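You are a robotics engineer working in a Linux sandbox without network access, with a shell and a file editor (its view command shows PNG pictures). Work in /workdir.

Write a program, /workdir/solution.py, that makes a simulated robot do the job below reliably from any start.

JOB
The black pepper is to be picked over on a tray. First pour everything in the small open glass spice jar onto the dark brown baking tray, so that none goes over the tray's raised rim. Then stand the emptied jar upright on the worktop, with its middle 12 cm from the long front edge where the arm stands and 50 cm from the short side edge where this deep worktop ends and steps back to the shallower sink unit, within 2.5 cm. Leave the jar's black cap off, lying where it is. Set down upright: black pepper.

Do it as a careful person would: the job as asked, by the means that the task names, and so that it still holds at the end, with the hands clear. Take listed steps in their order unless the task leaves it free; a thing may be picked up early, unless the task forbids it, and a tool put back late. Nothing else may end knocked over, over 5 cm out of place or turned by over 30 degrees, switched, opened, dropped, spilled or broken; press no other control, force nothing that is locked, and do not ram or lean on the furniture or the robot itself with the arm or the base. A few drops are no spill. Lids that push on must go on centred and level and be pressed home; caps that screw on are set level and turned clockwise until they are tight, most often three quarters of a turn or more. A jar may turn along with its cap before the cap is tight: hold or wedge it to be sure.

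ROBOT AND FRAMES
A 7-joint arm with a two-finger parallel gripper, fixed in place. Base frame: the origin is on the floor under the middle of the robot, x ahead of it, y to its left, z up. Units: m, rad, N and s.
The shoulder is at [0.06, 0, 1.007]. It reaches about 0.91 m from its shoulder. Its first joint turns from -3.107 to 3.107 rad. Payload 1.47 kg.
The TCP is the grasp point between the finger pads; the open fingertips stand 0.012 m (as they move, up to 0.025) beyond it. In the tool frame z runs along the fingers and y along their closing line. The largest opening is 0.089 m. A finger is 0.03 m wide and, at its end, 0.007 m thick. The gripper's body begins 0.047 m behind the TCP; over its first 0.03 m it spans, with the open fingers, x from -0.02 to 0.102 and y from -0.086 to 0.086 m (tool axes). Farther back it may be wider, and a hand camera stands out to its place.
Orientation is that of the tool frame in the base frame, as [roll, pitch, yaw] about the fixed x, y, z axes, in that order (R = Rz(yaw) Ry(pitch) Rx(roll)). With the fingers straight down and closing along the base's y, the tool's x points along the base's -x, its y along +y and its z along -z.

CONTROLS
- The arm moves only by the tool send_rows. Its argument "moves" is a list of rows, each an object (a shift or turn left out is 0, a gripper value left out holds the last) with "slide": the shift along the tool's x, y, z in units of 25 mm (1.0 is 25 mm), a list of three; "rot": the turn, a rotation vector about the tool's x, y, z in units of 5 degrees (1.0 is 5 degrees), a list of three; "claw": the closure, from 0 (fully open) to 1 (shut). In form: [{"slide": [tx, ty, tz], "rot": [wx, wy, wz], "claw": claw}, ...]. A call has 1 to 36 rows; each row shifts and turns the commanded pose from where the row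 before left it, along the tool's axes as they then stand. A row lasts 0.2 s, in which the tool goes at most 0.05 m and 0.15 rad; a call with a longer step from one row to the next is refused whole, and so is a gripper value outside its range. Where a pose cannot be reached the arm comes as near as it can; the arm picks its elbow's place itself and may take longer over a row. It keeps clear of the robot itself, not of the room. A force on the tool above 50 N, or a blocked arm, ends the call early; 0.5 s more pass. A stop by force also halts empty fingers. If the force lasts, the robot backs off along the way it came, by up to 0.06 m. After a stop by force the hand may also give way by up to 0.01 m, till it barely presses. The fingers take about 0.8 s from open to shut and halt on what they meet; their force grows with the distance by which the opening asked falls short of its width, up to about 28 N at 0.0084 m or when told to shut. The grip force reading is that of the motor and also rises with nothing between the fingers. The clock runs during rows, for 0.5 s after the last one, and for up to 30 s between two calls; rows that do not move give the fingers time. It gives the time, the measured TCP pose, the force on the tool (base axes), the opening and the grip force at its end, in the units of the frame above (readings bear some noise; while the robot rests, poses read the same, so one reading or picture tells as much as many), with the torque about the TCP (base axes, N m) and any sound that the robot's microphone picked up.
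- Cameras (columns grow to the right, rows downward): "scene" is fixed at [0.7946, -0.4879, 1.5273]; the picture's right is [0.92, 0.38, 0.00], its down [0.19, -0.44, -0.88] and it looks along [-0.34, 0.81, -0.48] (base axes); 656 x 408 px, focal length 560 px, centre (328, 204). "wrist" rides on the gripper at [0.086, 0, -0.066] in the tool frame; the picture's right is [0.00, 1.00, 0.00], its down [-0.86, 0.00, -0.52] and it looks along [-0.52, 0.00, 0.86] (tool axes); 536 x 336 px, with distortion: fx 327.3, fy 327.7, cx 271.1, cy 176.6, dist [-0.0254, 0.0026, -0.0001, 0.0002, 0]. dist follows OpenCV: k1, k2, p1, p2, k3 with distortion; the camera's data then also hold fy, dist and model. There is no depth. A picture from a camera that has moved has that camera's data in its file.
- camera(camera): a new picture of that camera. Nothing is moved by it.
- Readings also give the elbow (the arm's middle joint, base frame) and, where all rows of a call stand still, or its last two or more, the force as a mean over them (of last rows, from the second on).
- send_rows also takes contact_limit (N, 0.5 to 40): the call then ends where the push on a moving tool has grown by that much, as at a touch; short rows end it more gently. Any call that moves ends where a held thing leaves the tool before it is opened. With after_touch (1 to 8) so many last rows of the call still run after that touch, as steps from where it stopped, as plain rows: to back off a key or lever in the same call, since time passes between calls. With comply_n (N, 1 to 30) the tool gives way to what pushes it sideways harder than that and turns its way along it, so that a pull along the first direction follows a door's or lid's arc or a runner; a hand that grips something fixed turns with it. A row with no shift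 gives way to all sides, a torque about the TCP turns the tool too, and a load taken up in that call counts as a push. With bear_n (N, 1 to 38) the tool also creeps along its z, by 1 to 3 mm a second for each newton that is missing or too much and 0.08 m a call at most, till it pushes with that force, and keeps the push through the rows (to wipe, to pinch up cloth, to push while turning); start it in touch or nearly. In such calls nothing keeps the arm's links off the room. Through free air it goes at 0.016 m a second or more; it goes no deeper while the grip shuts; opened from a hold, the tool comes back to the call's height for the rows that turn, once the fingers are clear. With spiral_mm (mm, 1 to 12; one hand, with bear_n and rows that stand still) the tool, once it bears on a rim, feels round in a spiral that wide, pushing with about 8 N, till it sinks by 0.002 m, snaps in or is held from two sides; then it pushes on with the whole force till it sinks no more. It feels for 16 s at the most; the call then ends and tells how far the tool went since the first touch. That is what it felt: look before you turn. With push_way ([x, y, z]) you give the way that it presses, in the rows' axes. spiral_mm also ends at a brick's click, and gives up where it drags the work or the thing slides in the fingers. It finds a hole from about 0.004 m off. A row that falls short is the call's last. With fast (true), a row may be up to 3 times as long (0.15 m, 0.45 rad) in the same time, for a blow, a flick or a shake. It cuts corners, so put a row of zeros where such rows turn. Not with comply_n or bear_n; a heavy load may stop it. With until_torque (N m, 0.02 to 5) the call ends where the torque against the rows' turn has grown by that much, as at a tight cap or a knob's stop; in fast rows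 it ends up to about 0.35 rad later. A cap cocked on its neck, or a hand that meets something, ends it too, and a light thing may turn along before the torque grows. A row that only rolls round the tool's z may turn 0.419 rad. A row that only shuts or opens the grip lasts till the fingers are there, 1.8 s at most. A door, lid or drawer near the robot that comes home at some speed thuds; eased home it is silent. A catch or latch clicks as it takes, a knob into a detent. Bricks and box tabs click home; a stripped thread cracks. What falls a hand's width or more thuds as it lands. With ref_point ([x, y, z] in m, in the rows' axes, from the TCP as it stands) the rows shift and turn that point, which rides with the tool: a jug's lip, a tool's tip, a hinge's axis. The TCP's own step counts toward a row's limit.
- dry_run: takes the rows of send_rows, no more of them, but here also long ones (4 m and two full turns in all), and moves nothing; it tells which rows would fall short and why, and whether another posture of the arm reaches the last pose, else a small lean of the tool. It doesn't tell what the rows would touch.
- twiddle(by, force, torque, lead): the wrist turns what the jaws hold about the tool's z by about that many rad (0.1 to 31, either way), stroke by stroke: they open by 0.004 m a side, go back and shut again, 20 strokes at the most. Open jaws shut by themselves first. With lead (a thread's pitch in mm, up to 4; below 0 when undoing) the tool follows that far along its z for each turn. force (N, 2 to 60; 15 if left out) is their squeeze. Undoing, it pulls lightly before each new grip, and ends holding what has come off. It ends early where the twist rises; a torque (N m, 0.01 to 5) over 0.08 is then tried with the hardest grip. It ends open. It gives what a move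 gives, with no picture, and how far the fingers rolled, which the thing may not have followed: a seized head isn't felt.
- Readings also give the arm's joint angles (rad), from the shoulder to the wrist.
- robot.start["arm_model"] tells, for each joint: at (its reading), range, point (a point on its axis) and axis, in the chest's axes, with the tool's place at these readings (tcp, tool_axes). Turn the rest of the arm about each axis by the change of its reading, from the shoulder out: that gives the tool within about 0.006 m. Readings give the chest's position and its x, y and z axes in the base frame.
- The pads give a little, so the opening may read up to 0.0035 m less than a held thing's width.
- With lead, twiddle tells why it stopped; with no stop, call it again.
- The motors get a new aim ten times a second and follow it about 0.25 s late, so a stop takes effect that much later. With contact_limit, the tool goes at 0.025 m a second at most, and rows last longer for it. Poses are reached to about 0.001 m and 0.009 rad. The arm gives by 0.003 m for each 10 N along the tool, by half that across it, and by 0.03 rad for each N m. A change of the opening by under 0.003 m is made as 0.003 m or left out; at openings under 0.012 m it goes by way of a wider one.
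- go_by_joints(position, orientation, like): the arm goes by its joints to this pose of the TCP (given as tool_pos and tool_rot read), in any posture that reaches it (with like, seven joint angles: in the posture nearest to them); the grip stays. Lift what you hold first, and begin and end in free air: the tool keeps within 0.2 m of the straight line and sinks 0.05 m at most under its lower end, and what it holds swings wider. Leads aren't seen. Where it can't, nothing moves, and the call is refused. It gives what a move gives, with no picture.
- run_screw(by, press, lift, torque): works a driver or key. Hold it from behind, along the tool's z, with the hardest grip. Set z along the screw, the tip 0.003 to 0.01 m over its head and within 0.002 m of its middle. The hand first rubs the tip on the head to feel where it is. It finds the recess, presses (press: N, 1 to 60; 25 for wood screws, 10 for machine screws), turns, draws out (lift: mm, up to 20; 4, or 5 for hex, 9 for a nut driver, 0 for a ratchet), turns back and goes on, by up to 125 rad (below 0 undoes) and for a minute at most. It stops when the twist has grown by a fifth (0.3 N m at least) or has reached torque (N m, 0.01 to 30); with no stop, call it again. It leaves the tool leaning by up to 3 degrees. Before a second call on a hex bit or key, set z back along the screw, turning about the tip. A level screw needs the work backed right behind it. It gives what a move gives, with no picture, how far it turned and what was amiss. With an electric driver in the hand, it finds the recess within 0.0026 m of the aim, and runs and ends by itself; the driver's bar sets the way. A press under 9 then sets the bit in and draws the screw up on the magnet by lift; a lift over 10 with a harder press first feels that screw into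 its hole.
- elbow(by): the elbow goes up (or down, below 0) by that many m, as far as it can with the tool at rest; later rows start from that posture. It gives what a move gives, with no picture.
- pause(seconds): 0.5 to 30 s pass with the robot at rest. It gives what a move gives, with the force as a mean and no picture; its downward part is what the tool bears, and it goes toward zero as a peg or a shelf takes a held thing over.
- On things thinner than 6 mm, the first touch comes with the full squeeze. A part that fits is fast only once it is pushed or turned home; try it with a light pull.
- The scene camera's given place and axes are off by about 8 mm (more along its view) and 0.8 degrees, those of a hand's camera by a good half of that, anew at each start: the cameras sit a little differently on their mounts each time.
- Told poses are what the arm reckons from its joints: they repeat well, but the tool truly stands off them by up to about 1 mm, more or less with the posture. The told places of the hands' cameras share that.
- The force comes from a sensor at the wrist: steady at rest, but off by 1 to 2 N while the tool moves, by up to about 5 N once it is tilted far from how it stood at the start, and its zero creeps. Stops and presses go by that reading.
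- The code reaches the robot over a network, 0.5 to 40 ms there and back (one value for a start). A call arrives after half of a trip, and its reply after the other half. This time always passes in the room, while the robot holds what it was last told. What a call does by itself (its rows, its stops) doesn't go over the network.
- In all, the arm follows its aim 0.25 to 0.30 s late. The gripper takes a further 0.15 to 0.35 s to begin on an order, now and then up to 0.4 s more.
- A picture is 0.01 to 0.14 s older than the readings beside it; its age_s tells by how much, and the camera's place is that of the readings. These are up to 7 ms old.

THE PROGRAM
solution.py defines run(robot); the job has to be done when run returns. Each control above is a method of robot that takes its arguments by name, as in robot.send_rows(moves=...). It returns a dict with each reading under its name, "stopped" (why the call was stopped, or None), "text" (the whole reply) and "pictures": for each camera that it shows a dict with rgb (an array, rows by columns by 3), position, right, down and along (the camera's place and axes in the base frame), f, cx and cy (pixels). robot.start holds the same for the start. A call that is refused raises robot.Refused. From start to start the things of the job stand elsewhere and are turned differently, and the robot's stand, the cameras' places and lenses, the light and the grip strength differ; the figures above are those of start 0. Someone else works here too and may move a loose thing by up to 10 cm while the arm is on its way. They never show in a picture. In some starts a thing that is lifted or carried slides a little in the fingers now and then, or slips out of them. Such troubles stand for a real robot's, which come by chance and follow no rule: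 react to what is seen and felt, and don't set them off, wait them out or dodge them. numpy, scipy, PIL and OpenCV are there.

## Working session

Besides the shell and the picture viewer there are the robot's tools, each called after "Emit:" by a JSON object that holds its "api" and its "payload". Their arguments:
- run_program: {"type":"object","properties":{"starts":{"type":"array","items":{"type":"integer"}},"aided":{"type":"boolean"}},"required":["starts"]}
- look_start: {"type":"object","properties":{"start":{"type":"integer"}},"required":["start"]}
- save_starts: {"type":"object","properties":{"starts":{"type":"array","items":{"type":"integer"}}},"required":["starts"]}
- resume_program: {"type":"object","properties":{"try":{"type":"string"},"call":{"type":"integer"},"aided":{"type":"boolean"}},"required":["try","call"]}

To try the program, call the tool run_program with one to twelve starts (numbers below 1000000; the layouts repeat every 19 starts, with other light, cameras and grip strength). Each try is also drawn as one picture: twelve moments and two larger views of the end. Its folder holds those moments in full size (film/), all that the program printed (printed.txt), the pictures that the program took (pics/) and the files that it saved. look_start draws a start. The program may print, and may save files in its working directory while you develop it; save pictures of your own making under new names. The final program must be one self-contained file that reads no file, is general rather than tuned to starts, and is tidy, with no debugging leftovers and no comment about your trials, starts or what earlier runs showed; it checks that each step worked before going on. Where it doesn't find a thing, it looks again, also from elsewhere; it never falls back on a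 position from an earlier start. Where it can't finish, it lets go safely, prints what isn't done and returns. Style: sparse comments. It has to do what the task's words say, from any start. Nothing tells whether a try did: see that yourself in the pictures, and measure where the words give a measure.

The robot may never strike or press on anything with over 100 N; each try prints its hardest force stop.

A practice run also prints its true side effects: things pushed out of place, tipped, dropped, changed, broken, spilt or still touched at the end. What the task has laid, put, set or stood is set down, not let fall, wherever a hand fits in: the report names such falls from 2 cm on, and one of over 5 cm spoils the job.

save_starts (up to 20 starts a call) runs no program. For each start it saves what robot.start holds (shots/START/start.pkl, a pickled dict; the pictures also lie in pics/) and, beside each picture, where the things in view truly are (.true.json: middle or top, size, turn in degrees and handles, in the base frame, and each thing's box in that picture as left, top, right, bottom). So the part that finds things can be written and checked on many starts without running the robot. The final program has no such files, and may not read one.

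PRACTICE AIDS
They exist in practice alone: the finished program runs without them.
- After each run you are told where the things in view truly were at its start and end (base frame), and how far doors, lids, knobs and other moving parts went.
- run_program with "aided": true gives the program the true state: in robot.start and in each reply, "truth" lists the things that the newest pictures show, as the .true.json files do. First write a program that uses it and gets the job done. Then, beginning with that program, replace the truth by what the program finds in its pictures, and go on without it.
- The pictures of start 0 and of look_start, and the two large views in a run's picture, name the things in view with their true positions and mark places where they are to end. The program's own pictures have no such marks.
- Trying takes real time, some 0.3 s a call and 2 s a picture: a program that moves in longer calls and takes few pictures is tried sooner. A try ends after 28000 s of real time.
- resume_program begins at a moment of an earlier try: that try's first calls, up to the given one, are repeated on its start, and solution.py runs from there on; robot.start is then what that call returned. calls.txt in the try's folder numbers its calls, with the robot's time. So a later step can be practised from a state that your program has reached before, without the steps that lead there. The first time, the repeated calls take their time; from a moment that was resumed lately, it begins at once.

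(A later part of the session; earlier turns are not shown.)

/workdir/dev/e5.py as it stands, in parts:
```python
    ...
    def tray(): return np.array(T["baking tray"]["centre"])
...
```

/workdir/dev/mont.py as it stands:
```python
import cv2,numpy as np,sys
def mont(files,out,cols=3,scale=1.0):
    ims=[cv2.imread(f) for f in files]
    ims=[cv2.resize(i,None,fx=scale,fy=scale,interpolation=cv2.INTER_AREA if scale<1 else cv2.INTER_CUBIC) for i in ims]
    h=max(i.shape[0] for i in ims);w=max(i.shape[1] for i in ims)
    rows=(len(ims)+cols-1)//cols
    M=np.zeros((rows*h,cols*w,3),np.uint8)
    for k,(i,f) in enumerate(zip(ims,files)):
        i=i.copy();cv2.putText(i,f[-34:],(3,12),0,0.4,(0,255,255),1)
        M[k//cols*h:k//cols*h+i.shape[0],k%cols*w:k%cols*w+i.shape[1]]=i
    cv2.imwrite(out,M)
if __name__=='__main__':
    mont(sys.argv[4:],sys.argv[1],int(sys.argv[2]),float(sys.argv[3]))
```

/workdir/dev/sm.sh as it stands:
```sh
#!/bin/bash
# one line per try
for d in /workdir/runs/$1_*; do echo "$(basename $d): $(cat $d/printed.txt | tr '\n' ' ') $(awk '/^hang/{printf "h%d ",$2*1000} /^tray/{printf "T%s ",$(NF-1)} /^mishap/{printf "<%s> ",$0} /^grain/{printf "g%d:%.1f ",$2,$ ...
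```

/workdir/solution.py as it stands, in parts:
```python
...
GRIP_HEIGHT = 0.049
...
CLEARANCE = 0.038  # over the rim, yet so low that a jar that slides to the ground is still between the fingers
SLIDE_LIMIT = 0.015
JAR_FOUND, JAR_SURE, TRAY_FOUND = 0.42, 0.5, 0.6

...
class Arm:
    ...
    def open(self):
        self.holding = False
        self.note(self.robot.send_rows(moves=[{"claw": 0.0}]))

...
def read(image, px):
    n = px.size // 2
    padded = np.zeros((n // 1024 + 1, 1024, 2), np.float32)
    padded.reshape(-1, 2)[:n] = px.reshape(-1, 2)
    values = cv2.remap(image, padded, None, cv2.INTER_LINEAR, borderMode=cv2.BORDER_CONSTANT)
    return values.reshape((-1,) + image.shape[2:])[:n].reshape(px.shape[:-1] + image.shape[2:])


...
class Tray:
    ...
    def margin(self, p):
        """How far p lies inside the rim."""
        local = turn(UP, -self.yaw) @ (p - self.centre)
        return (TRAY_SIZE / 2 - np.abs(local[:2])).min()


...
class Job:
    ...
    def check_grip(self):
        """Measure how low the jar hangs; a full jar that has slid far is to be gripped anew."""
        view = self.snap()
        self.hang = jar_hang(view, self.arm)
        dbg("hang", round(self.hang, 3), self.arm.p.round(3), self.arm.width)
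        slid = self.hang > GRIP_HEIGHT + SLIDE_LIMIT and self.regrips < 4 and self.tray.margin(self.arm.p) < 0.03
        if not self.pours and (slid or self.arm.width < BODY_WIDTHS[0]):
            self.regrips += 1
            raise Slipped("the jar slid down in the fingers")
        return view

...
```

View /workdir/dev/a.png

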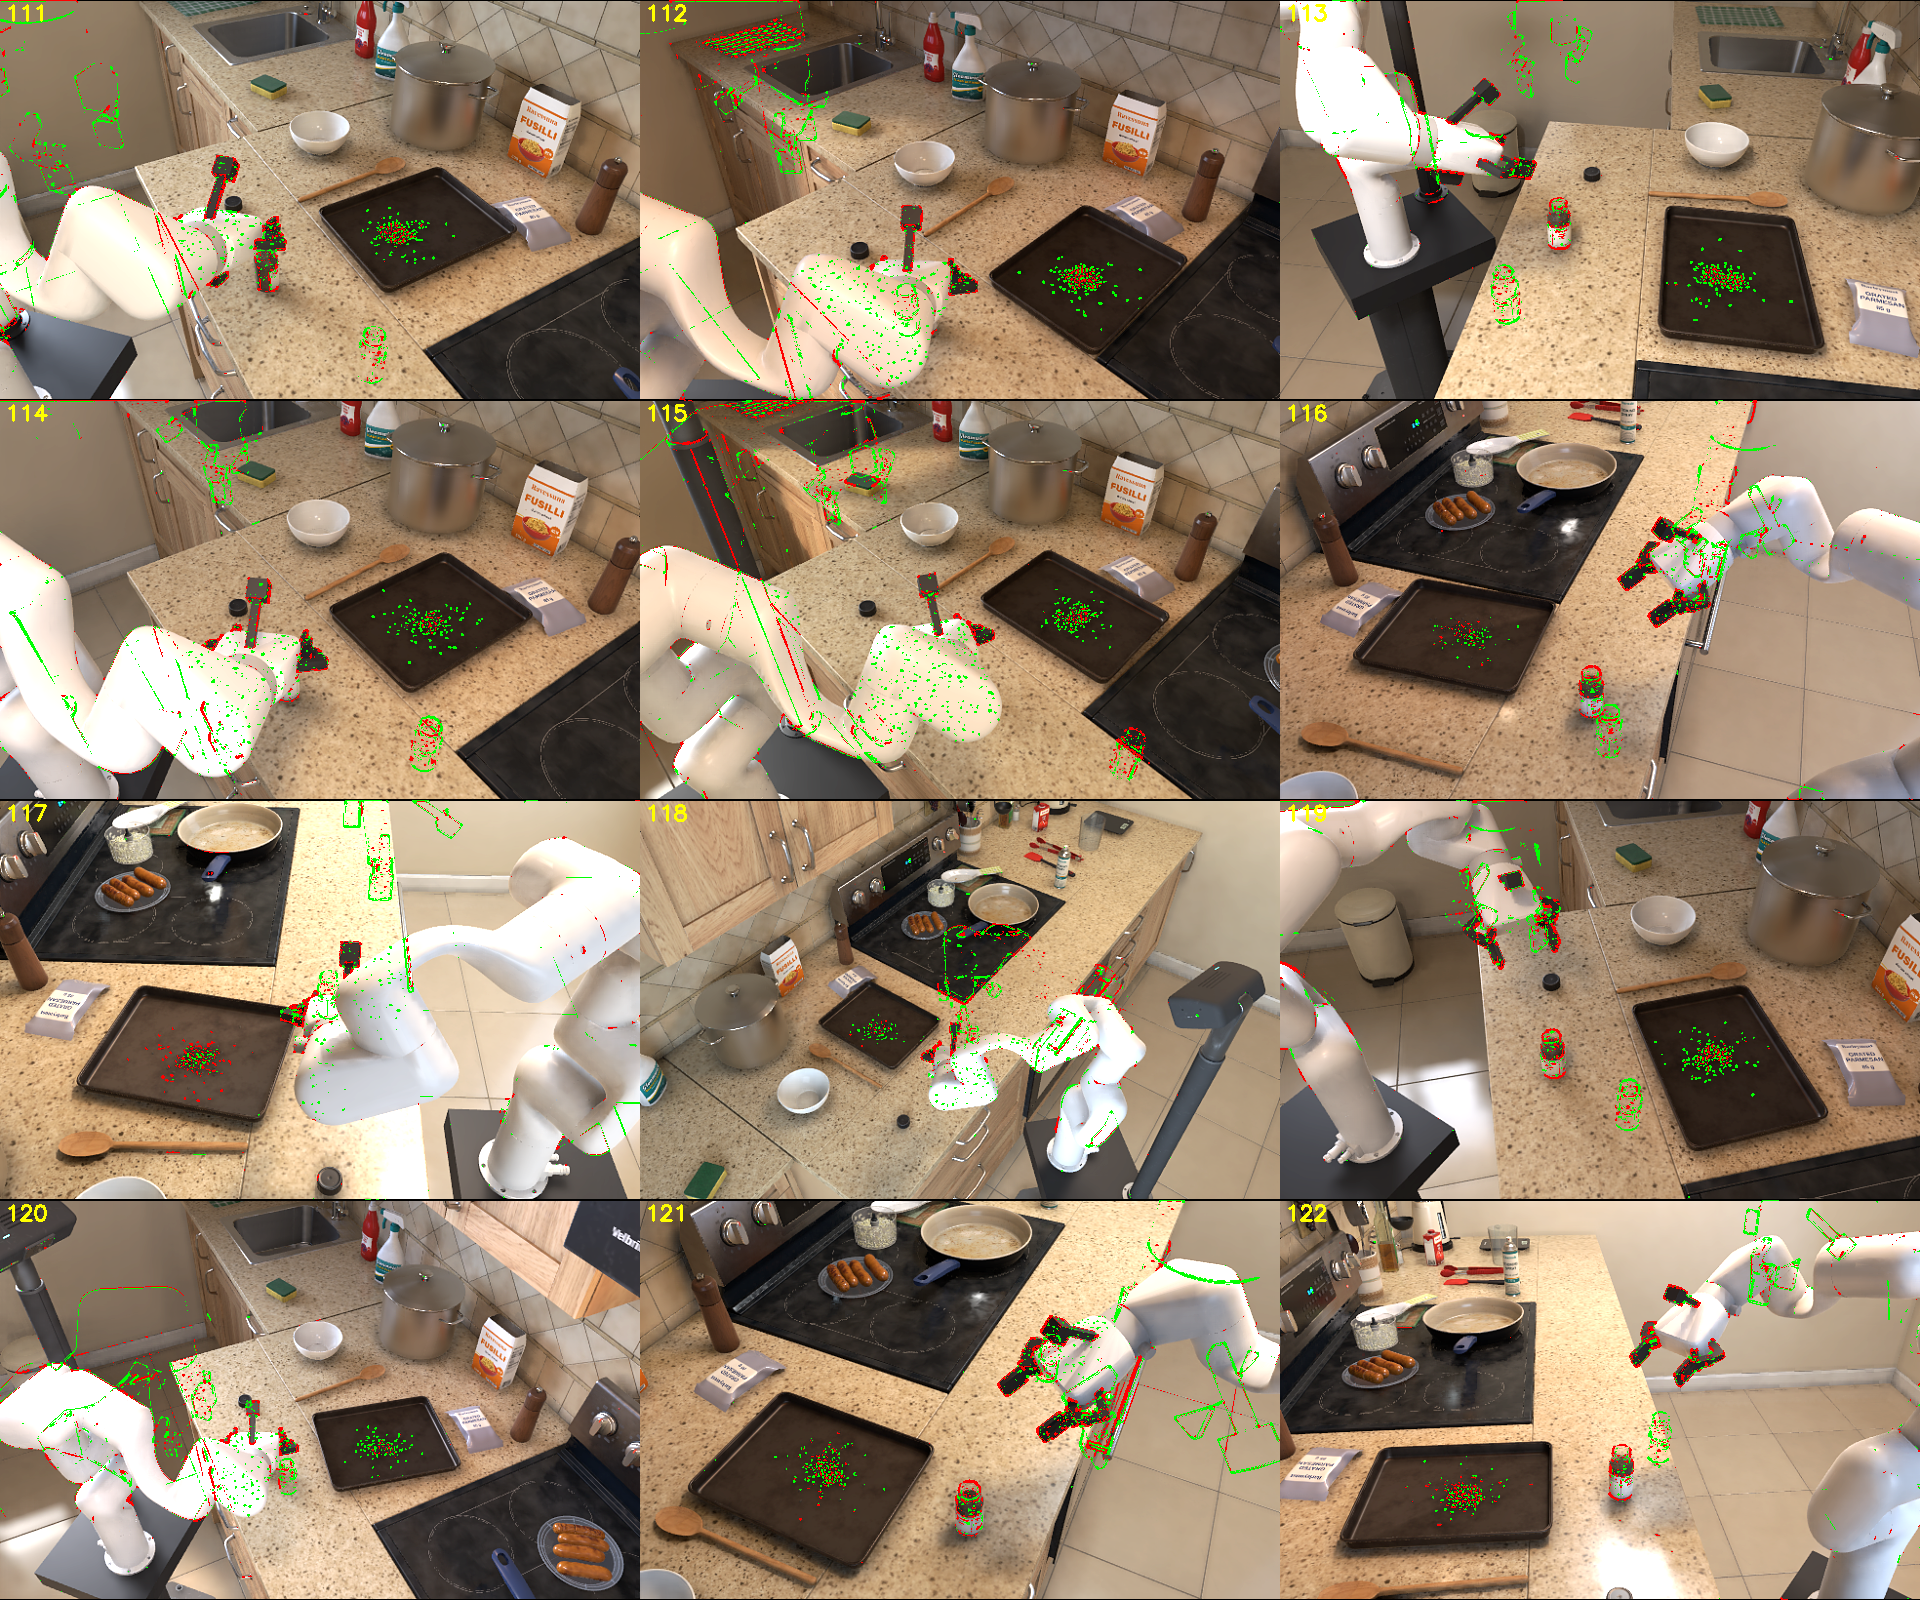

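```bash
cd /workdir; python - <<'E'
s=open('solution.py').read()
s=s.replace("SLIDE_LIMIT = 0.015\n","SLIDE_LIMIT, SLIDE_LIMIT_OVER_TRAY = 0.015, 0.025\n")
s=s.replace("""        slid = self.hang > GRIP_HEIGHT + SLIDE_LIMIT and self.regrips < 4 and self.tray.margin(self.arm.p) < 0.03
""","""        limit = SLIDE_LIMIT if self.tray.margin(self.arm.p) < 0.03 and self.regrips < 4 else SLIDE_LIMIT_OVER_TRAY
        slid = self.hang > GRIP_HEIGHT + limit and self.regrips < 7
""")
open('solution.py','w').write(s)
E
python -c "import solution"
```

```text
(no output)
```

Emit:
{"api": "run_program", "payload": {"starts": [138,139,140,141,142,143,144,145,146,147,148,149]}}

```text
start 138: the program ran to its end; ended at 90 s after 60 calls; force stops 0; side effects: none; picture: runs/020_start138/film.png
truly, at the start (base frame, m): black pepper jar middle [0.276, -0.469, 0.96], turned -83.0 degrees; baking tray middle [0.48, -0.551, 0.922], turned 137.0 degrees
truly, at the end (base frame, m): black pepper jar middle [0.292, -0.302, 0.96], turned -86.0 degrees; baking tray middle [0.48, -0.551, 0.922], turned 137.0 degrees; lid middle [0.481, -0.155, 0.919], turned -135.0 degrees; wooden spoon middle [0.644, -0.389, 0.918], turned -43.0 degrees

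start 139: the program ran to its end; ended at 84 s after 52 calls; force stops 0; side effects: none; picture: runs/020_start139/film.png
truly, at the start (base frame, m): black pepper jar middle [0.413, 0.217, 0.96], turned -11.0 degrees; baking tray middle [0.598, 0.433, 0.922], turned 123.0 degrees; lid middle [0.191, 0.446, 0.919], turned -45.0 degrees
truly, at the end (base frame, m): black pepper jar middle [0.338, 0.255, 0.96], turned 5.0 degrees; baking tray middle [0.598, 0.433, 0.922], turned 123.0 degrees; lid middle [0.191, 0.446, 0.919], turned -45.0 degrees; top pan unit pan drawer middle [0.374, 0.39, 0.784], slid to 0.0 (shut 0.0, open 0.475)
truly, parts that move: top pan unit pan drawer slides from 0 (shut) to 475 (open) mm: 0 at the start, 0 to 0 on the way, 0 at the end; middle pan unit pan drawer slides from 0 (shut) to 475 (open) mm: 0 at the start, 0 to 0 on the way, 0 at the end

start 140: the program ran to its end; ended at 86 s after 52 calls; force stops 0; side effects: none; picture: runs/020_start140/film.png
truly, at the start (base frame, m): black pepper jar middle [0.684, 0.054, 0.96], turned 159.0 degrees; baking tray middle [0.592, 0.537, 0.922], turned -45.0 degrees; front ledge top [0.912, -0.148, 0.91], turned -45.0 degrees
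truly, at the end (base frame, m): black pepper jar middle [0.41, 0.329, 0.96], turned -153.0 degrees; baking tray middle [0.592, 0.537, 0.922], turned -45.0 degrees; lid middle [0.262, 0.516, 0.919], turned -45.0 degrees
truly, parts that move: oven mode dial turns from 0 (shut) to 270 (open) degrees: 0 at the start, 0 to 0 on the way, 0 at the end

start 141: the program ran to its end; ended at 85 s after 54 calls; force stops 0; side effects: none; picture: runs/020_start141/film.png
truly, at the start (base frame, m): black pepper jar middle [0.457, 0.01, 0.96], turned -108.0 degrees; baking tray middle [0.667, 0.338, 0.922], turned 134.0 degrees; front ledge top [0.948, -0.325, 0.91], turned -45.0 degrees; lid middle [0.297, 0.34, 0.919], turned -45.0 degrees
truly, at the end (base frame, m): black pepper jar middle [0.444, 0.146, 0.96], turned -80.0 degrees; baking tray middle [0.667, 0.338, 0.922], turned 134.0 degrees; front ledge top [0.948, -0.325, 0.91], turned -45.0 degrees; lid middle [0.297, 0.34, 0.919], turned -45.0 degrees
truly, parts that move: top pan unit pan drawer slides from 0 (shut) to 475 (open) mm: 0 at the start, 0 to 0 on the way, 0 at the end

start 142: the program ran to its end; ended at 89 s after 53 calls; force stops 0; side effects: none; picture: runs/020_start142/film.png
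truly, at the start (base frame, m): black pepper jar middle [0.249, 0.318, 0.96], turned 3.0 degrees; baking tray middle [0.478, 0.488, 0.922], turned -129.0 degrees
truly, at the end (base frame, m): black pepper jar middle [0.234, 0.361, 0.96], turned 3.0 degrees; baking tray middle [0.478, 0.488, 0.922], turned -129.0 degrees; lid middle [0.085, 0.552, 0.919], turned -45.0 degrees; top pan unit pan drawer middle [0.268, 0.496, 0.784], slid to 0.0 (shut 0.0, open 0.475)
truly, parts that move: top pan unit pan drawer slides from 0 (shut) to 475 (open) mm: 0 at the start, 0 to 0 on the way, 0 at the end; middle pan unit pan drawer slides from 0 (shut) to 475 (open) mm: 0 at the start, 0 to 0 on the way, 0 at the end

start 143: the program ran to its end; ended at 89 s after 54 calls; force stops 0; side effects: none; picture: runs/020_start143/film.png
truly, at the start (base frame, m): black pepper jar middle [0.411, 0.367, 0.96], turned -6.0 degrees; baking tray middle [0.584, 0.488, 0.922], turned -45.0 degrees; front ledge top [0.842, -0.219, 0.91], turned -45.0 degrees; lid middle [0.191, 0.446, 0.919], turned -45.0 degrees
truly, at the end (base frame, m): black pepper jar middle [0.34, 0.256, 0.96], turned 7.0 degrees; baking tray middle [0.584, 0.488, 0.922], turned -45.0 degrees; lid middle [0.191, 0.446, 0.919], turned -45.0 degrees

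start 144: the program ran to its end; ended at 120 s after 83 calls; force stops 0; side effects: spice tipped; picture: runs/020_start144/film.png
truly, at the start (base frame, m): black pepper jar middle [0.374, -0.368, 0.96], turned 156.0 degrees; baking tray middle [0.523, -0.549, 0.922], turned -135.0 degrees; front ledge top [-0.184, -0.806, 0.91], turned -135.0 degrees
truly, at the end (base frame, m): black pepper jar middle [0.456, -0.268, 0.932], turned 166.0 degrees; baking tray middle [0.523, -0.549, 0.922], turned -135.0 degrees; front ledge top [-0.184, -0.806, 0.91], turned -135.0 degrees; lid middle [0.481, -0.156, 0.919], turned -135.0 degrees
truly, parts that move: top pan unit pan drawer slides from 0 (shut) to 475 (open) mm: 0 at the start, 0 to 0 on the way, 0 at the end; middle pan unit pan drawer slides from 0 (shut) to 475 (open) mm: 0 at the start, 0 to 0 on the way, 0 at the end
Stopped: the jar wasn't found.
Not done: the pepper wasn't seen poured out on the tray.
Not done: the jar wasn't seen standing at its spot.

start 145: the program ran to its end; ended at 86 s after 54 calls; force stops 0; side effects: none; picture: runs/020_start145/film.png
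truly, at the start (base frame, m): black pepper jar middle [0.379, 0.263, 0.96], turned -144.0 degrees; baking tray middle [0.693, 0.449, 0.922], turned -37.0 degrees; front ledge top [0.948, -0.183, 0.91], turned -45.0 degrees
truly, at the end (base frame, m): black pepper jar middle [0.449, 0.288, 0.96], turned -164.0 degrees; baking tray middle [0.693, 0.449, 0.922], turned -37.0 degrees; lid middle [0.297, 0.481, 0.919], turned -45.0 degrees
truly, parts that move: top pan unit pan drawer slides from 0 (shut) to 475 (open) mm: 0 at the start, 0 to 0 on the way, 0 at the end

start 146: the program ran to its end; ended at 95 s after 52 calls; force stops 0; side effects: none; picture: runs/020_start146/film.png
truly, at the start (base frame, m): black pepper jar middle [0.267, -0.437, 0.96], turned 90.0 degrees; baking tray middle [0.676, -0.184, 0.922], turned -69.0 degrees; front ledge top [0.39, -0.8, 0.91], turned -90.0 degrees
truly, at the end (base frame, m): black pepper jar middle [0.371, -0.109, 0.96], turned 113.0 degrees; baking tray middle [0.676, -0.184, 0.922], turned -69.0 degrees; front ledge top [0.39, -0.8, 0.91], turned -90.0 degrees

start 147: the program ran to its end; ended at 110 s after 68 calls; force stops 0; side effects: none; picture: runs/020_start147/film.png
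truly, at the start (base frame, m): black pepper jar middle [0.198, 0.389, 0.96], turned -10.0 degrees; baking tray middle [0.546, 0.504, 0.922], turned -49.0 degrees; lid middle [0.085, 0.552, 0.919], turned -45.0 degrees
truly, at the end (base frame, m): black pepper jar middle [0.236, 0.36, 0.96], turned -6.0 degrees; baking tray middle [0.546, 0.504, 0.922], turned -49.0 degrees; lid middle [0.085, 0.552, 0.919], turned -45.0 degrees; top pan unit pan drawer middle [0.268, 0.496, 0.784], slid to 0.0 (shut 0.0, open 0.475)
truly, parts that move: top pan unit pan drawer slides from 0 (shut) to 475 (open) mm: 0 at the start, 0 to 0 on the way, 0 at the end; middle pan unit pan drawer slides from 0 (shut) to 475 (open) mm: 0 at the start, 0 to 0 on the way, 0 at the end

start 148: the program ran to its end; ended at 87 s after 55 calls; force stops 0; side effects: none; picture: runs/020_start148/film.png
truly, at the start (base frame, m): black pepper jar middle [0.396, 0.2, 0.96], turned -68.0 degrees; baking tray middle [0.661, 0.393, 0.922], turned -136.0 degrees; lid middle [0.261, 0.446, 0.919], turned -45.0 degrees
truly, at the end (base frame, m): black pepper jar middle [0.413, 0.253, 0.96], turned -69.0 degrees; baking tray middle [0.661, 0.393, 0.922], turned -136.0 degrees; front ledge top [0.912, -0.219, 0.91], turned -45.0 degrees; lid middle [0.261, 0.446, 0.919], turned -45.0 degrees; top pan unit pan drawer middle [0.445, 0.39, 0.784], slid to 0.0 (shut 0.0, open 0.475)
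truly, parts that move: top pan unit pan drawer slides from 0 (shut) to 475 (open) mm: 0 at the start, 0 to 0 on the way, 0 at the end; oven mode dial turns from 0 (shut) to 270 (open) degrees: 0 at the start, 0 to 0 on the way, 0 at the end

start 149: the program ran to its end; ended at 85 s after 53 calls; force stops 0; side effects: none; picture: runs/020_start149/film.png
truly, at the start (base frame, m): black pepper jar middle [0.665, 0.156, 0.96], turned 144.0 degrees; baking tray middle [0.69, 0.524, 0.922], turned -45.0 degrees; front ledge top [0.948, -0.183, 0.91], turned -45.0 degrees
truly, at the end (base frame, m): black pepper jar middle [0.447, 0.29, 0.96], turned 166.0 degrees; baking tray middle [0.69, 0.524, 0.922], turned -45.0 degrees; front ledge top [0.948, -0.183, 0.91], turned -45.0 degrees; lid middle [0.297, 0.481, 0.919], turned -45.0 degrees
truly, parts that move: top pan unit pan drawer slides from 0 (shut) to 475 (open) mm: 0 at the start, 0 to 0 on the way, 0 at the end
```

Emit:
{"api": "run_program", "payload": {"starts": [150,151,152,153,154,155,156,157,158,159,160,161]}}

```text
start 150: the program ran to its end; ended at 91 s after 52 calls; force stops 0; side effects: none; picture: runs/021_start150/film.png
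truly, at the start (base frame, m): black pepper jar middle [0.416, 0.212, 0.96], turned -2.0 degrees; baking tray middle [0.766, 0.355, 0.922], turned 136.0 degrees; front ledge top [0.948, -0.254, 0.91], turned -45.0 degrees
truly, at the end (base frame, m): black pepper jar middle [0.445, 0.221, 0.96], turned -7.0 degrees; baking tray middle [0.766, 0.355, 0.922], turned 136.0 degrees; lid middle [0.297, 0.41, 0.919], turned -45.0 degrees; top pan unit pan drawer middle [0.48, 0.355, 0.784], slid to 0.0 (shut 0.0, open 0.475)
truly, parts that move: top pan unit pan drawer slides from 0 (shut) to 475 (open) mm: 0 at the start, 0 to 0 on the way, 0 at the end; middle pan unit pan drawer slides from 0 (shut) to 475 (open) mm: 0 at the start, 0 to 0 on the way, 0 at the end

start 151: the program ran to its end; ended at 89 s after 52 calls; force stops 0; side effects: none; picture: runs/021_start151/film.png
truly, at the start (base frame, m): black pepper jar middle [0.546, 0.043, 0.96], turned 35.0 degrees; baking tray middle [0.709, 0.414, 0.922], turned -136.0 degrees; front ledge top [0.948, -0.254, 0.91], turned -45.0 degrees; lid middle [0.297, 0.41, 0.919], turned -45.0 degrees
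truly, at the end (base frame, m): black pepper jar middle [0.447, 0.216, 0.96], turned 73.0 degrees; baking tray middle [0.709, 0.414, 0.922], turned -136.0 degrees; front ledge top [0.948, -0.254, 0.91], turned -45.0 degrees; lid middle [0.297, 0.41, 0.919], turned -45.0 degrees
truly, parts that move: oven mode dial turns from 0 (shut) to 270 (open) degrees: 0 at the start, 0 to 0 on the way, 0 at the end; top pan unit pan drawer slides from 0 (shut) to 475 (open) mm: 0 at the start, 0 to 0 on the way, 0 at the end

start 152: the program ran to its end; ended at 87 s after 53 calls; force stops 0; side effects: none; picture: runs/021_start152/film.png
truly, at the start (base frame, m): black pepper jar middle [0.655, 0.091, 0.96], turned -33.0 degrees; baking tray middle [0.655, 0.417, 0.922], turned -45.0 degrees; front ledge top [0.912, -0.29, 0.91], turned -45.0 degrees; lid middle [0.261, 0.375, 0.919], turned -45.0 degrees; wooden spoon middle [0.495, 0.538, 0.918], turned 47.0 degrees; top pan unit pan drawer middle [0.445, 0.319, 0.784], slid to 0.0 (shut 0.0, open 0.475)
truly, at the end (base frame, m): black pepper jar middle [0.428, 0.191, 0.96], turned 4.0 degrees; baking tray middle [0.655, 0.417, 0.922], turned -45.0 degrees; lid middle [0.261, 0.375, 0.919], turned -45.0 degrees; top pan unit pan drawer middle [0.445, 0.319, 0.784], slid to 0.0 (shut 0.0, open 0.475)
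truly, parts that move: top pan unit pan drawer slides from 0 (shut) to 475 (open) mm: 0 at the start, 0 to 0 on the way, 0 at the end; middle pan unit pan drawer slides from 0 (shut) to 475 (open) mm: 0 at the start, 0 to 0 on the way, 0 at the end

start 153: the program ran to its end; ended at 89 s after 60 calls; force stops 0; side effects: none; picture: runs/021_start153/film.png
truly, at the start (base frame, m): black pepper jar middle [0.482, 0.49, 0.96], turned -155.0 degrees; baking tray middle [0.191, 0.726, 0.922], turned -88.0 degrees; lid middle [-0.13, 0.4, 0.919], turned 0.0 degrees
truly, at the end (base frame, m): black pepper jar middle [0.112, 0.369, 0.96], turned -103.0 degrees; baking tray middle [0.191, 0.726, 0.922], turned -88.0 degrees; lid middle [-0.13, 0.4, 0.919], turned 0.0 degrees; top pan unit pan drawer middle [0.039, 0.491, 0.784], slid to 0.0 (shut 0.0, open 0.475)
truly, parts that move: top pan unit pan drawer slides from 0 (shut) to 475 (open) mm: 0 at the start, 0 to 0 on the way, 0 at the end

start 154: the program ran to its end; ended at 89 s after 53 calls; force stops 0; side effects: none; picture: runs/021_start154/film.png
truly, at the start (base frame, m): black pepper jar middle [0.361, 0.233, 0.96], turned -171.0 degrees; baking tray middle [0.739, 0.376, 0.922], turned -42.0 degrees; front ledge top [0.948, -0.254, 0.91], turned -45.0 degrees
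truly, at the end (base frame, m): black pepper jar middle [0.447, 0.221, 0.96], turned 165.0 degrees; baking tray middle [0.739, 0.376, 0.922], turned -42.0 degrees; front ledge top [0.948, -0.254, 0.91], turned -45.0 degrees; lid middle [0.297, 0.41, 0.919], turned -45.0 degrees; top pan unit pan drawer middle [0.48, 0.355, 0.784], slid to 0.0 (shut 0.0, open 0.475)
truly, parts that move: top pan unit pan drawer slides from 0 (shut) to 475 (open) mm: 0 at the start, 0 to 0 on the way, 0 at the end

start 155: the program ran to its end; ended at 105 s after 69 calls; force stops 0; side effects: none; picture: runs/021_start155/film.png
truly, at the start (base frame, m): black pepper jar middle [0.413, -0.23, 0.96], turned -135.0 degrees; baking tray middle [0.655, -0.117, 0.922], turned -100.0 degrees; lid middle [0.4, 0.13, 0.919], turned -90.0 degrees
truly, at the end (base frame, m): black pepper jar middle [0.371, -0.106, 0.96], turned -141.0 degrees; baking tray middle [0.655, -0.117, 0.922], turned -100.0 degrees; front ledge top [0.39, -0.8, 0.91], turned -90.0 degrees; lid middle [0.4, 0.13, 0.919], turned -90.0 degrees; top pan unit pan drawer middle [0.491, -0.039, 0.784], slid to 0.0 (shut 0.0, open 0.475); wooden spoon middle [0.68, 0.08, 0.918], turned 2.0 degrees; cereal bowl middle [0.68, 0.24, 0.944], turned -90.0 degrees
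truly, parts that move: top pan unit pan drawer slides from 0 (shut) to 475 (open) mm: 0 at the start, 0 to 0 on the way, 0 at the end; middle pan unit pan drawer slides from 0 (shut) to 475 (open) mm: 0 at the start, 0 to 0 on the way, 0 at the end

start 156: the program ran to its end; ended at 109 s after 76 calls; force stops 0; side effects: none; picture: runs/021_start156/film.png
truly, at the start (base frame, m): black pepper jar middle [0.303, -0.325, 0.96], turned -146.0 degrees; baking tray middle [0.594, -0.478, 0.922], turned -135.0 degrees; front ledge top [-0.113, -0.735, 0.91], turned -135.0 degrees
truly, at the end (base frame, m): black pepper jar middle [0.361, -0.231, 0.96], turned -121.0 degrees; baking tray middle [0.594, -0.478, 0.922], turned -135.0 degrees; top pan unit pan drawer middle [0.496, -0.268, 0.784], slid to 0.0 (shut 0.0, open 0.475)
truly, parts that move: top pan unit pan drawer slides from 0 (shut) to 475 (open) mm: 0 at the start, 0 to 0 on the way, 0 at the end; oven mode dial turns from 0 (shut) to 270 (open) degrees: 0 at the start, 0 to 0 on the way, 0 at the end; middle pan unit pan drawer slides from 0 (shut) to 475 (open) mm: 0 at the start, 0 to 0 on the way, 0 at the end

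start 157: the program ran to its end; ended at 92 s after 61 calls; force stops 0; side effects: none; picture: runs/021_start157/film.png
truly, at the start (base frame, m): black pepper jar middle [0.276, -0.469, 0.96], turned -83.0 degrees; baking tray middle [0.48, -0.551, 0.922], turned 137.0 degrees
truly, at the end (base frame, m): black pepper jar middle [0.292, -0.304, 0.96], turned -81.0 degrees; baking tray middle [0.48, -0.551, 0.922], turned 137.0 degrees; lid middle [0.481, -0.155, 0.919], turned -135.0 degrees; wooden spoon middle [0.644, -0.389, 0.918], turned -43.0 degrees

start 158: the program ran to its end; ended at 280 s after 194 calls; force stops 0; side effects: baking tray was pushed out of place; cheese bag was pushed out of place; picture: runs/021_start158/film.png
truly, at the start (base frame, m): black pepper jar middle [0.413, 0.216, 0.96], turned -11.0 degrees; baking tray middle [0.598, 0.433, 0.922], turned 123.0 degrees; lid middle [0.191, 0.445, 0.919], turned -45.0 degrees
truly, at the end (base frame, m): black pepper jar middle [0.34, 0.257, 0.96], turned 155.0 degrees; baking tray middle [0.707, 0.558, 0.922], turned 123.0 degrees; lid middle [0.191, 0.445, 0.919], turned -45.0 degrees
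truly, parts that move: top pan unit pan drawer slides from 0 (shut) to 475 (open) mm: 0 at the start, 0 to 0 on the way, 0 at the end; middle pan unit pan drawer slides from 0 (shut) to 475 (open) mm: 0 at the start, 0 to 0 on the way, 0 at the end

start 159: the program ran to its end; ended at 88 s after 52 calls; force stops 0; side effects: none; picture: runs/021_start159/film.png
truly, at the start (base frame, m): black pepper jar middle [0.684, 0.054, 0.96], turned 159.0 degrees; baking tray middle [0.592, 0.537, 0.922], turned -45.0 degrees; front ledge top [0.912, -0.148, 0.91], turned -45.0 degrees; lid middle [0.261, 0.516, 0.919], turned -45.0 degrees
truly, at the end (base frame, m): black pepper jar middle [0.413, 0.324, 0.96], turned -153.0 degrees; baking tray middle [0.592, 0.537, 0.922], turned -45.0 degrees; front ledge top [0.912, -0.148, 0.91], turned -45.0 degrees; lid middle [0.261, 0.516, 0.919], turned -45.0 degrees
truly, parts that move: oven mode dial turns from 0 (shut) to 270 (open) degrees: 0 at the start, 0 to 0 on the way, 0 at the end

start 160: the program ran to its end; ended at 85 s after 52 calls; force stops 0; side effects: none; picture: runs/021_start160/film.png
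truly, at the start (base frame, m): black pepper jar middle [0.457, 0.01, 0.96], turned -108.0 degrees; baking tray middle [0.667, 0.338, 0.922], turned 134.0 degrees; front ledge top [0.948, -0.325, 0.91], turned -45.0 degrees; lid middle [0.297, 0.34, 0.919], turned -45.0 degrees
truly, at the end (base frame, m): black pepper jar middle [0.448, 0.15, 0.96], turned -91.0 degrees; baking tray middle [0.667, 0.338, 0.922], turned 134.0 degrees; front ledge top [0.948, -0.325, 0.91], turned -45.0 degrees; lid middle [0.297, 0.34, 0.919], turned -45.0 degrees
truly, parts that move: top pan unit pan drawer slides from 0 (shut) to 475 (open) mm: 0 at the start, 0 to 0 on the way, 0 at the end

start 161: the program ran to its end; ended at 87 s after 52 calls; force stops 0; side effects: none; picture: runs/021_start161/film.png
truly, at the start (base frame, m): black pepper jar middle [0.249, 0.318, 0.96], turned 3.0 degrees; baking tray middle [0.478, 0.488, 0.922], turned -129.0 degrees
truly, at the end (base frame, m): black pepper jar middle [0.234, 0.362, 0.96], turned 4.0 degrees; baking tray middle [0.478, 0.488, 0.922], turned -129.0 degrees; lid middle [0.085, 0.552, 0.919], turned -45.0 degrees; top pan unit pan drawer middle [0.268, 0.496, 0.784], slid to 0.0 (shut 0.0, open 0.475)
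truly, parts that move: top pan unit pan drawer slides from 0 (shut) to 475 (open) mm: 0 at the start, 0 to 0 on the way, 0 at the end; middle pan unit pan drawer slides from 0 (shut) to 475 (open) mm: 0 at the start, 0 to 0 on the way, 0 at the end
```

```bash
cd /workdir; dev/sm.sh 020; dev/sm.sh 021
```

```text
020_start138:  s0.67 s0.64 s0.63 h51 h51 T0.95 h51 h57 o h57 h51 h51 g180:7.3 s0.64 
020_start139:  s0.62 s0.6 s0.64 h49 h49 T0.97 h49 h49 o h49 h49 h49 g180:5.7 s0.62 
020_start140:  s0.66 s0.59 s0.58 h47 h49 T0.99 h49 h47 o h47 h49 h49 g180:9.9 s0.6 
020_start141:  s0.63 s0.61 s0.61 h49 h49 T0.98 h47 h47 o h51 h53 h57 g180:8.7 s0.61 
020_start142:  s0.65 s0.64 s0.66 h51 h49 T0.95 h53 h53 o h53 h53 h53 g180:9.4 s0.62 
020_start143:  s0.57 s0.58 s0.62 h51 h53 T0.96 h49 h51 o h51 h49 h51 g180:9.2 s0.63 
020_start144: Stopped: the jar wasn't found. Not done: the pepper wasn't seen poured out on the tray. Not done: the jar wasn't seen standing at its spot.  s0.66 s0.67 s0.63 h87 <mishap the jar slid down in the fingers [ 0.373 -0.369  0.997] 0.0413> s0.67 s0.64 s0.6 h49 <mishap the jar slipped out of the fingers [ 0.446 -0.313  0.998] 0.0308> s0.27 S0.3 S0.33 S0.34 S0.24 S0.26 
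020_start145:  s0.63 s0.68 s0.64 h53 h51 T0.96 h51 h51 o h51 h51 h55 g180:8.3 s0.64 
020_start146:  s0.66 s0.6 s0.59 h47 h47 T0.95 h47 h47 o h49 h49 h47 g180:7.8 s0.55 
020_start147:  s0.65 s0.64 s0.62 h49 h87 <mishap the jar slid down in the fingers [0.456 0.267 0.997] 0.0423> s0.54 s0.55 s0.61 h49 h49 T0.99 h49 h49 o h45 h47 h49 g180:6.9 s0.64 
020_start148:  s0.63 s0.63 s0.61 h51 h61 T0.93 h57 h63 o h63 h57 h57 g180:6.1 s0.62 
020_start149:  s0.6 s0.63 s0.63 h51 h51 T0.99 h51 h49 o h49 h51 h55 g180:8.4 s0.64 
021_start150:  s0.68 s0.65 s0.65 h49 h49 T0.95 h49 h49 o h49 h47 h49 g180:8.6 s0.64 
021_start151:  s0.61 s0.59 s0.62 h51 h51 T0.92 h51 h51 o h51 h51 h53 g180:10.3 s0.63 
021_start152:  s0.61 s0.6 s0.63 h53 h53 T0.95 h53 h51 o h51 h53 h51 g180:7.8 s0.65 
021_start153:  s0.6 s0.54 s0.52 h51 h51 T0.96 h49 h49 o h47 h49 h51 g180:10.6 s0.57 
021_start154:  s0.58 s0.62 s0.62 h51 h53 T0.95 h51 h53 o h53 h51 h51 g180:5.9 s0.63 
021_start155:  s0.62 s0.6 s0.65 h49 h87 <mishap the jar slid down in the fingers [0.459 0.051 0.998] 0.0424> s0.56 s0.57 s0.61 h49 h49 T0.99 h47 h47 o h47 h51 h53 g180:9.5 s0.59 
021_start156:  s0.62 s0.62 s0.65 h69 <mishap the jar slid down in the fingers [ 0.306 -0.325  0.997] 0.0424> s0.61 s0.61 s0.66 h51 h51 T0.99 h51 h55 o h53 h51 h51 g180:5.4 s0.64 
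021_start157:  s0.65 s0.63 s0.66 h49 h49 T0.95 h49 h55 o h55 h49 h49 g180:7.6 s0.63 
021_start158:  s0.59 s0.6 s0.62 h85 <mishap the jar slid down in the fingers [0.414 0.216 0.997] 0.0416> s0.56 s0.61 s0.61 h89 <mishap the jar slid down in the fingers [0.414 0.223 0.998] 0.0416> s0.6 s0.58 s0.62 h51 h61 T0.98 h29 h93 <mishap the jar slid down in the fingers [0.562 0.472 0.996] 0.0396> s0.55 s0.56 s0.51 s0.53 h57 h92 <mishap the jar slid down in the fingers [0.504 0.278 1.004] 0.0335> s0.32 S0.27 s0.6 s0.6 s0.63 h85 <mishap the jar slid down in the fingers [0.484 0.203 0.996] 0.0413> s0.61 s0.61 s0.63 h89 <mishap the jar slid down in the fingers [0.486 0.208 0.998] 0.0413> s0.59 s0.58 s0.62 h51 h51 T0.89 <mishap the tray's place stayed uncertain [0.479 0.196 0.997] 0.0413> s0.62 s0.59 s0.65 h51 h51 T0.97 h49 h49 o h55 h57 h61 g180:9.6 s0.61 
021_start159:  s0.6 s0.58 s0.59 h47 h47 T0.99 h49 h47 o h47 h49 h47 g180:5.9 s0.58 
021_start160:  s0.68 s0.63 s0.65 h49 h49 T0.95 h49 h49 o h49 h49 h49 g180:5.5 s0.67 
021_start161:  s0.62 s0.63 s0.67 h49 h49 T0.96 h47 h47 o h47 h47 h51 g180:7.7 s0.64 
```

```bash
cd /workdir; cat runs/020_start144/dbg.txt; echo; cat runs/021_start158/dbg.txt; echo; cat runs/021_start152/dbg.txt; sed -n 40,60p runs/020_start144/calls.txt | cut -c1-260; python3 dev/mont.py dev/a.png 4 0.75 $(ls runs/020_start144/pics/*_wrist.png | tail -14)
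```

```text
survey [ 0.0009  0.0003 -0.0003 -0.0014 -0.0066  0.0016] goal [ 0.2919 -0.3043  0.91  ] tray [ 0.523 -0.551  0.91 ] 1.0 1.0 jar [ 0.375 -0.37   0.91 ] 0.59
sight [ 0.3738 -0.3687  0.91  ] 0.66
sight [ 0.3733 -0.3692  0.91  ] 0.67
sight [ 0.3728 -0.3683  0.91  ] 0.63
hang 0.087 [ 0.373 -0.369  0.997] 0.0413
mishap the jar slid down in the fingers [ 0.373 -0.369  0.997] 0.0413
down [ 0.373  -0.3685  0.996 ] 0.0413
sight [ 0.3716 -0.3722  0.91  ] 0.67
sight [ 0.3718 -0.372   0.91  ] 0.64
sight [ 0.3713 -0.3711  0.91  ] 0.6
hang 0.049 [ 0.371 -0.371  0.996] 0.0413
mishap the jar slipped out of the fingers [ 0.446 -0.313  0.998] 0.0308
down [ 0.4462 -0.3127  0.9975] 0.0308
sight [ 0.4514 -0.2828  0.91  ] 0.27
search [ 0.594 -0.41   0.91 ] 0.3
lying [ 0.565 -0.319  0.931] 222 0.37
search [ 0.213 -0.176  0.91 ] 0.33
lying [ 0.516 -0.367  0.931] 218 0.36
search [ 0.056 -0.35   0.91 ] 0.34
lying [ 0.26  -0.74   0.931] 52 0.28
search [ 0.369 -0.507  0.91 ] 0.24
lying [ 0.342 -0.495  0.931] 314 0.32
search [ 0.484 -0.154  0.91 ] 0.26
lying [ 0.455 -0.259  0.931] 260 0.27

survey [ 0.0014 -0.0001 -0.0026  0.0014 -0.     -0.0033] goal [0.341  0.2538 0.91  ] tray [0.599 0.43  0.91 ] 0.98 1.0 jar [0.414 0.215 0.91 ] 0.64
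sight [0.4135 0.2155 0.91  ] 0.59
sight [0.4151 0.2157 0.91  ] 0.6
sight [0.4144 0.2157 0.91  ] 0.62
hang 0.085 [0.414 0.216 0.997] 0.0416
mishap the jar slid down in the fingers [0.414 0.216 0.997] 0.0416
down [0.414  0.216  0.9948] 0.0416
sight [0.4133 0.2241 0.91  ] 0.56
sight [0.4133 0.225  0.91  ] 0.61
sight [0.4135 0.2243 0.91  ] 0.61
hang 0.089 [0.414 0.223 0.998] 0.0416
mishap the jar slid down in the fingers [0.414 0.223 0.998] 0.0416
down [0.4135 0.2233 0.9977] 0.0416
sight [0.413  0.2302 0.91  ] 0.6
sight [0.4146 0.2302 0.91  ] 0.58
sight [0.4148 0.2295 0.91  ] 0.62
hang 0.051 [0.415 0.23  0.996] 0.0413
hang 0.061 [0.48  0.196 0.997] 0.0408
tray [0.6   0.428 0.91 ] 0.98 0.62
hang 0.029 [0.504 0.276 1.009] 0.0408
hang 0.093 [0.562 0.472 0.996] 0.0396
mishap the jar slid down in the fingers [0.562 0.472 0.996] 0.0396
down [0.5627 0.4728 0.9962] 0.0396
sight [0.5499 0.4434 0.915 ] 0.55
sight [0.5501 0.4436 0.915 ] 0.56
sight [0.5496 0.4422 0.915 ] 0.51
sight [0.5498 0.4424 0.915 ] 0.53
hang 0.057 [0.55  0.442 0.997] 0.0423
hang 0.092 [0.504 0.278 1.004] 0.0335
mishap the jar slid down in the fingers [0.504 0.278 1.004] 0.0335
down [0.5041 0.2786 1.0405] 0.0
sight [0.5047 0.2298 0.915 ] 0.32
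search [0.649 0.391 0.91 ] 0.27
lying [0.503 0.282 0.931] 272 0.42
lying [0.502 0.28  0.931] 272 0.45
down [0.48   0.1957 0.971 ] 0.0416
sight [0.4825 0.204  0.91  ] 0.6
sight [0.4827 0.2033 0.91  ] 0.6
sight [0.4829 0.2028 0.91  ] 0.63
hang 0.085 [0.484 0.203 0.996] 0.0413
mishap the jar slid down in the fingers [0.484 0.203 0.996] 0.0413
down [0.4838 0.2027 0.993 ] 0.0413
sight [0.4861 0.2082 0.91  ] 0.61
sight [0.4863 0.2091 0.91  ] 0.61
sight [0.4863 0.2084 0.91  ] 0.63
hang 0.089 [0.486 0.208 0.998] 0.0413
mishap the jar slid down in the fingers [0.486 0.208 0.998] 0.0413
down [0.4865 0.2085 0.9976] 0.0413
sight [0.4881 0.2168 0.91  ] 0.59
sight [0.489 0.217 0.91 ] 0.58
sight [0.4883 0.2165 0.91  ] 0.62
hang 0.051 [0.489 0.216 0.997] 0.0413
hang 0.051 [0.479 0.196 0.997] 0.0413
tray [0.694 0.532 0.91 ] 0.89 0.19
mishap the tray's place stayed uncertain [0.479 0.196 0.997] 0.0413
down [0.4794 0.1962 0.959 ] 0.0413
sight [0.481  0.1971 0.91  ] 0.62
sight [0.4812 0.1973 0.91  ] 0.59
sight [0.4814 0.1966 0.91  ] 0.65
hang 0.051 [0.481 0.196 0.997] 0.0413
hang 0.051 [0.578 0.338 0.996] 0.0413
tray [0.709 0.551 0.91 ] 0.97 0.65
hang 0.049 [0.592 0.429 0.997] 0.0413
hang 0.049 [0.611 0.56  0.995] 0.0413
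over [0.701 0.557 0.91 ] 0.86 0.29
hang 0.055 [0.61  0.562 0.997] 0.0413
hang 0.057 [0.591 0.432 1.003] 0.0413
hang 0.061 [0.578 0.337 1.003] 0.0413
grain 180 0.028323604 0.2727463
down [0.341  0.2534 0.9788] 0.0413
sight [0.3419 0.2566 0.91  ] 0.61

survey [ 0.0012 -0.0007 -0.004  -0.002  -0.0026 -0.0091] goal [0.4284 0.1893 0.91  ] tray [0.655 0.418 0.91 ] 0.9 0.88 jar [0.655 0.091 0.91 ] 0.59
sight [0.6539 0.0911 0.91  ] 0.61
sight [0.6532 0.0897 0.91  ] 0.6
sight [0.6534 0.0892 0.91  ] 0.63
hang 0.053 [0.653 0.089 0.997] 0.0424
hang 0.053 [0.533 0.224 1.001] 0.0424
tray [0.653 0.411 0.91 ] 0.95 0.75
hang 0.053 [0.556 0.289 1.002] 0.0424
hang 0.051 [0.62  0.469 1.001] 0.0424
over [0.649 0.42  0.91 ] 0.53 0.17
hang 0.051 [0.618 0.471 0.999] 0.0424
hang 0.053 [0.556 0.291 0.998] 0.0424
hang 0.051 [0.533 0.223 0.998] 0.0424
grain 180 0.031952802 0.24806903
down [0.4279 0.1896 0.9597] 0.0424
sight [0.4281 0.1905 0.91  ] 0.65
40 49.2 s send_rows
41 51.3 s send_rows
42 52.7 s send_rows
43 52.7 s camera
44 55.0 s send_rows
45 56.7 s send_rows
46 58.9 s send_rows
47 60.0 s send_rows
48 61.8 s go_by_joints
49 61.8 s camera
50 62.7 s send_rows
51 65.5 s go_by_joints
52 65.5 s camera
53 67.2 s send_rows
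54 67.2 s camera
55 76.0 s send_rows
56 76.0 s camera
57 76.9 s send_rows
58 76.9 s camera
59 85.9 s go_by_joints
60 85.9 s camera
```

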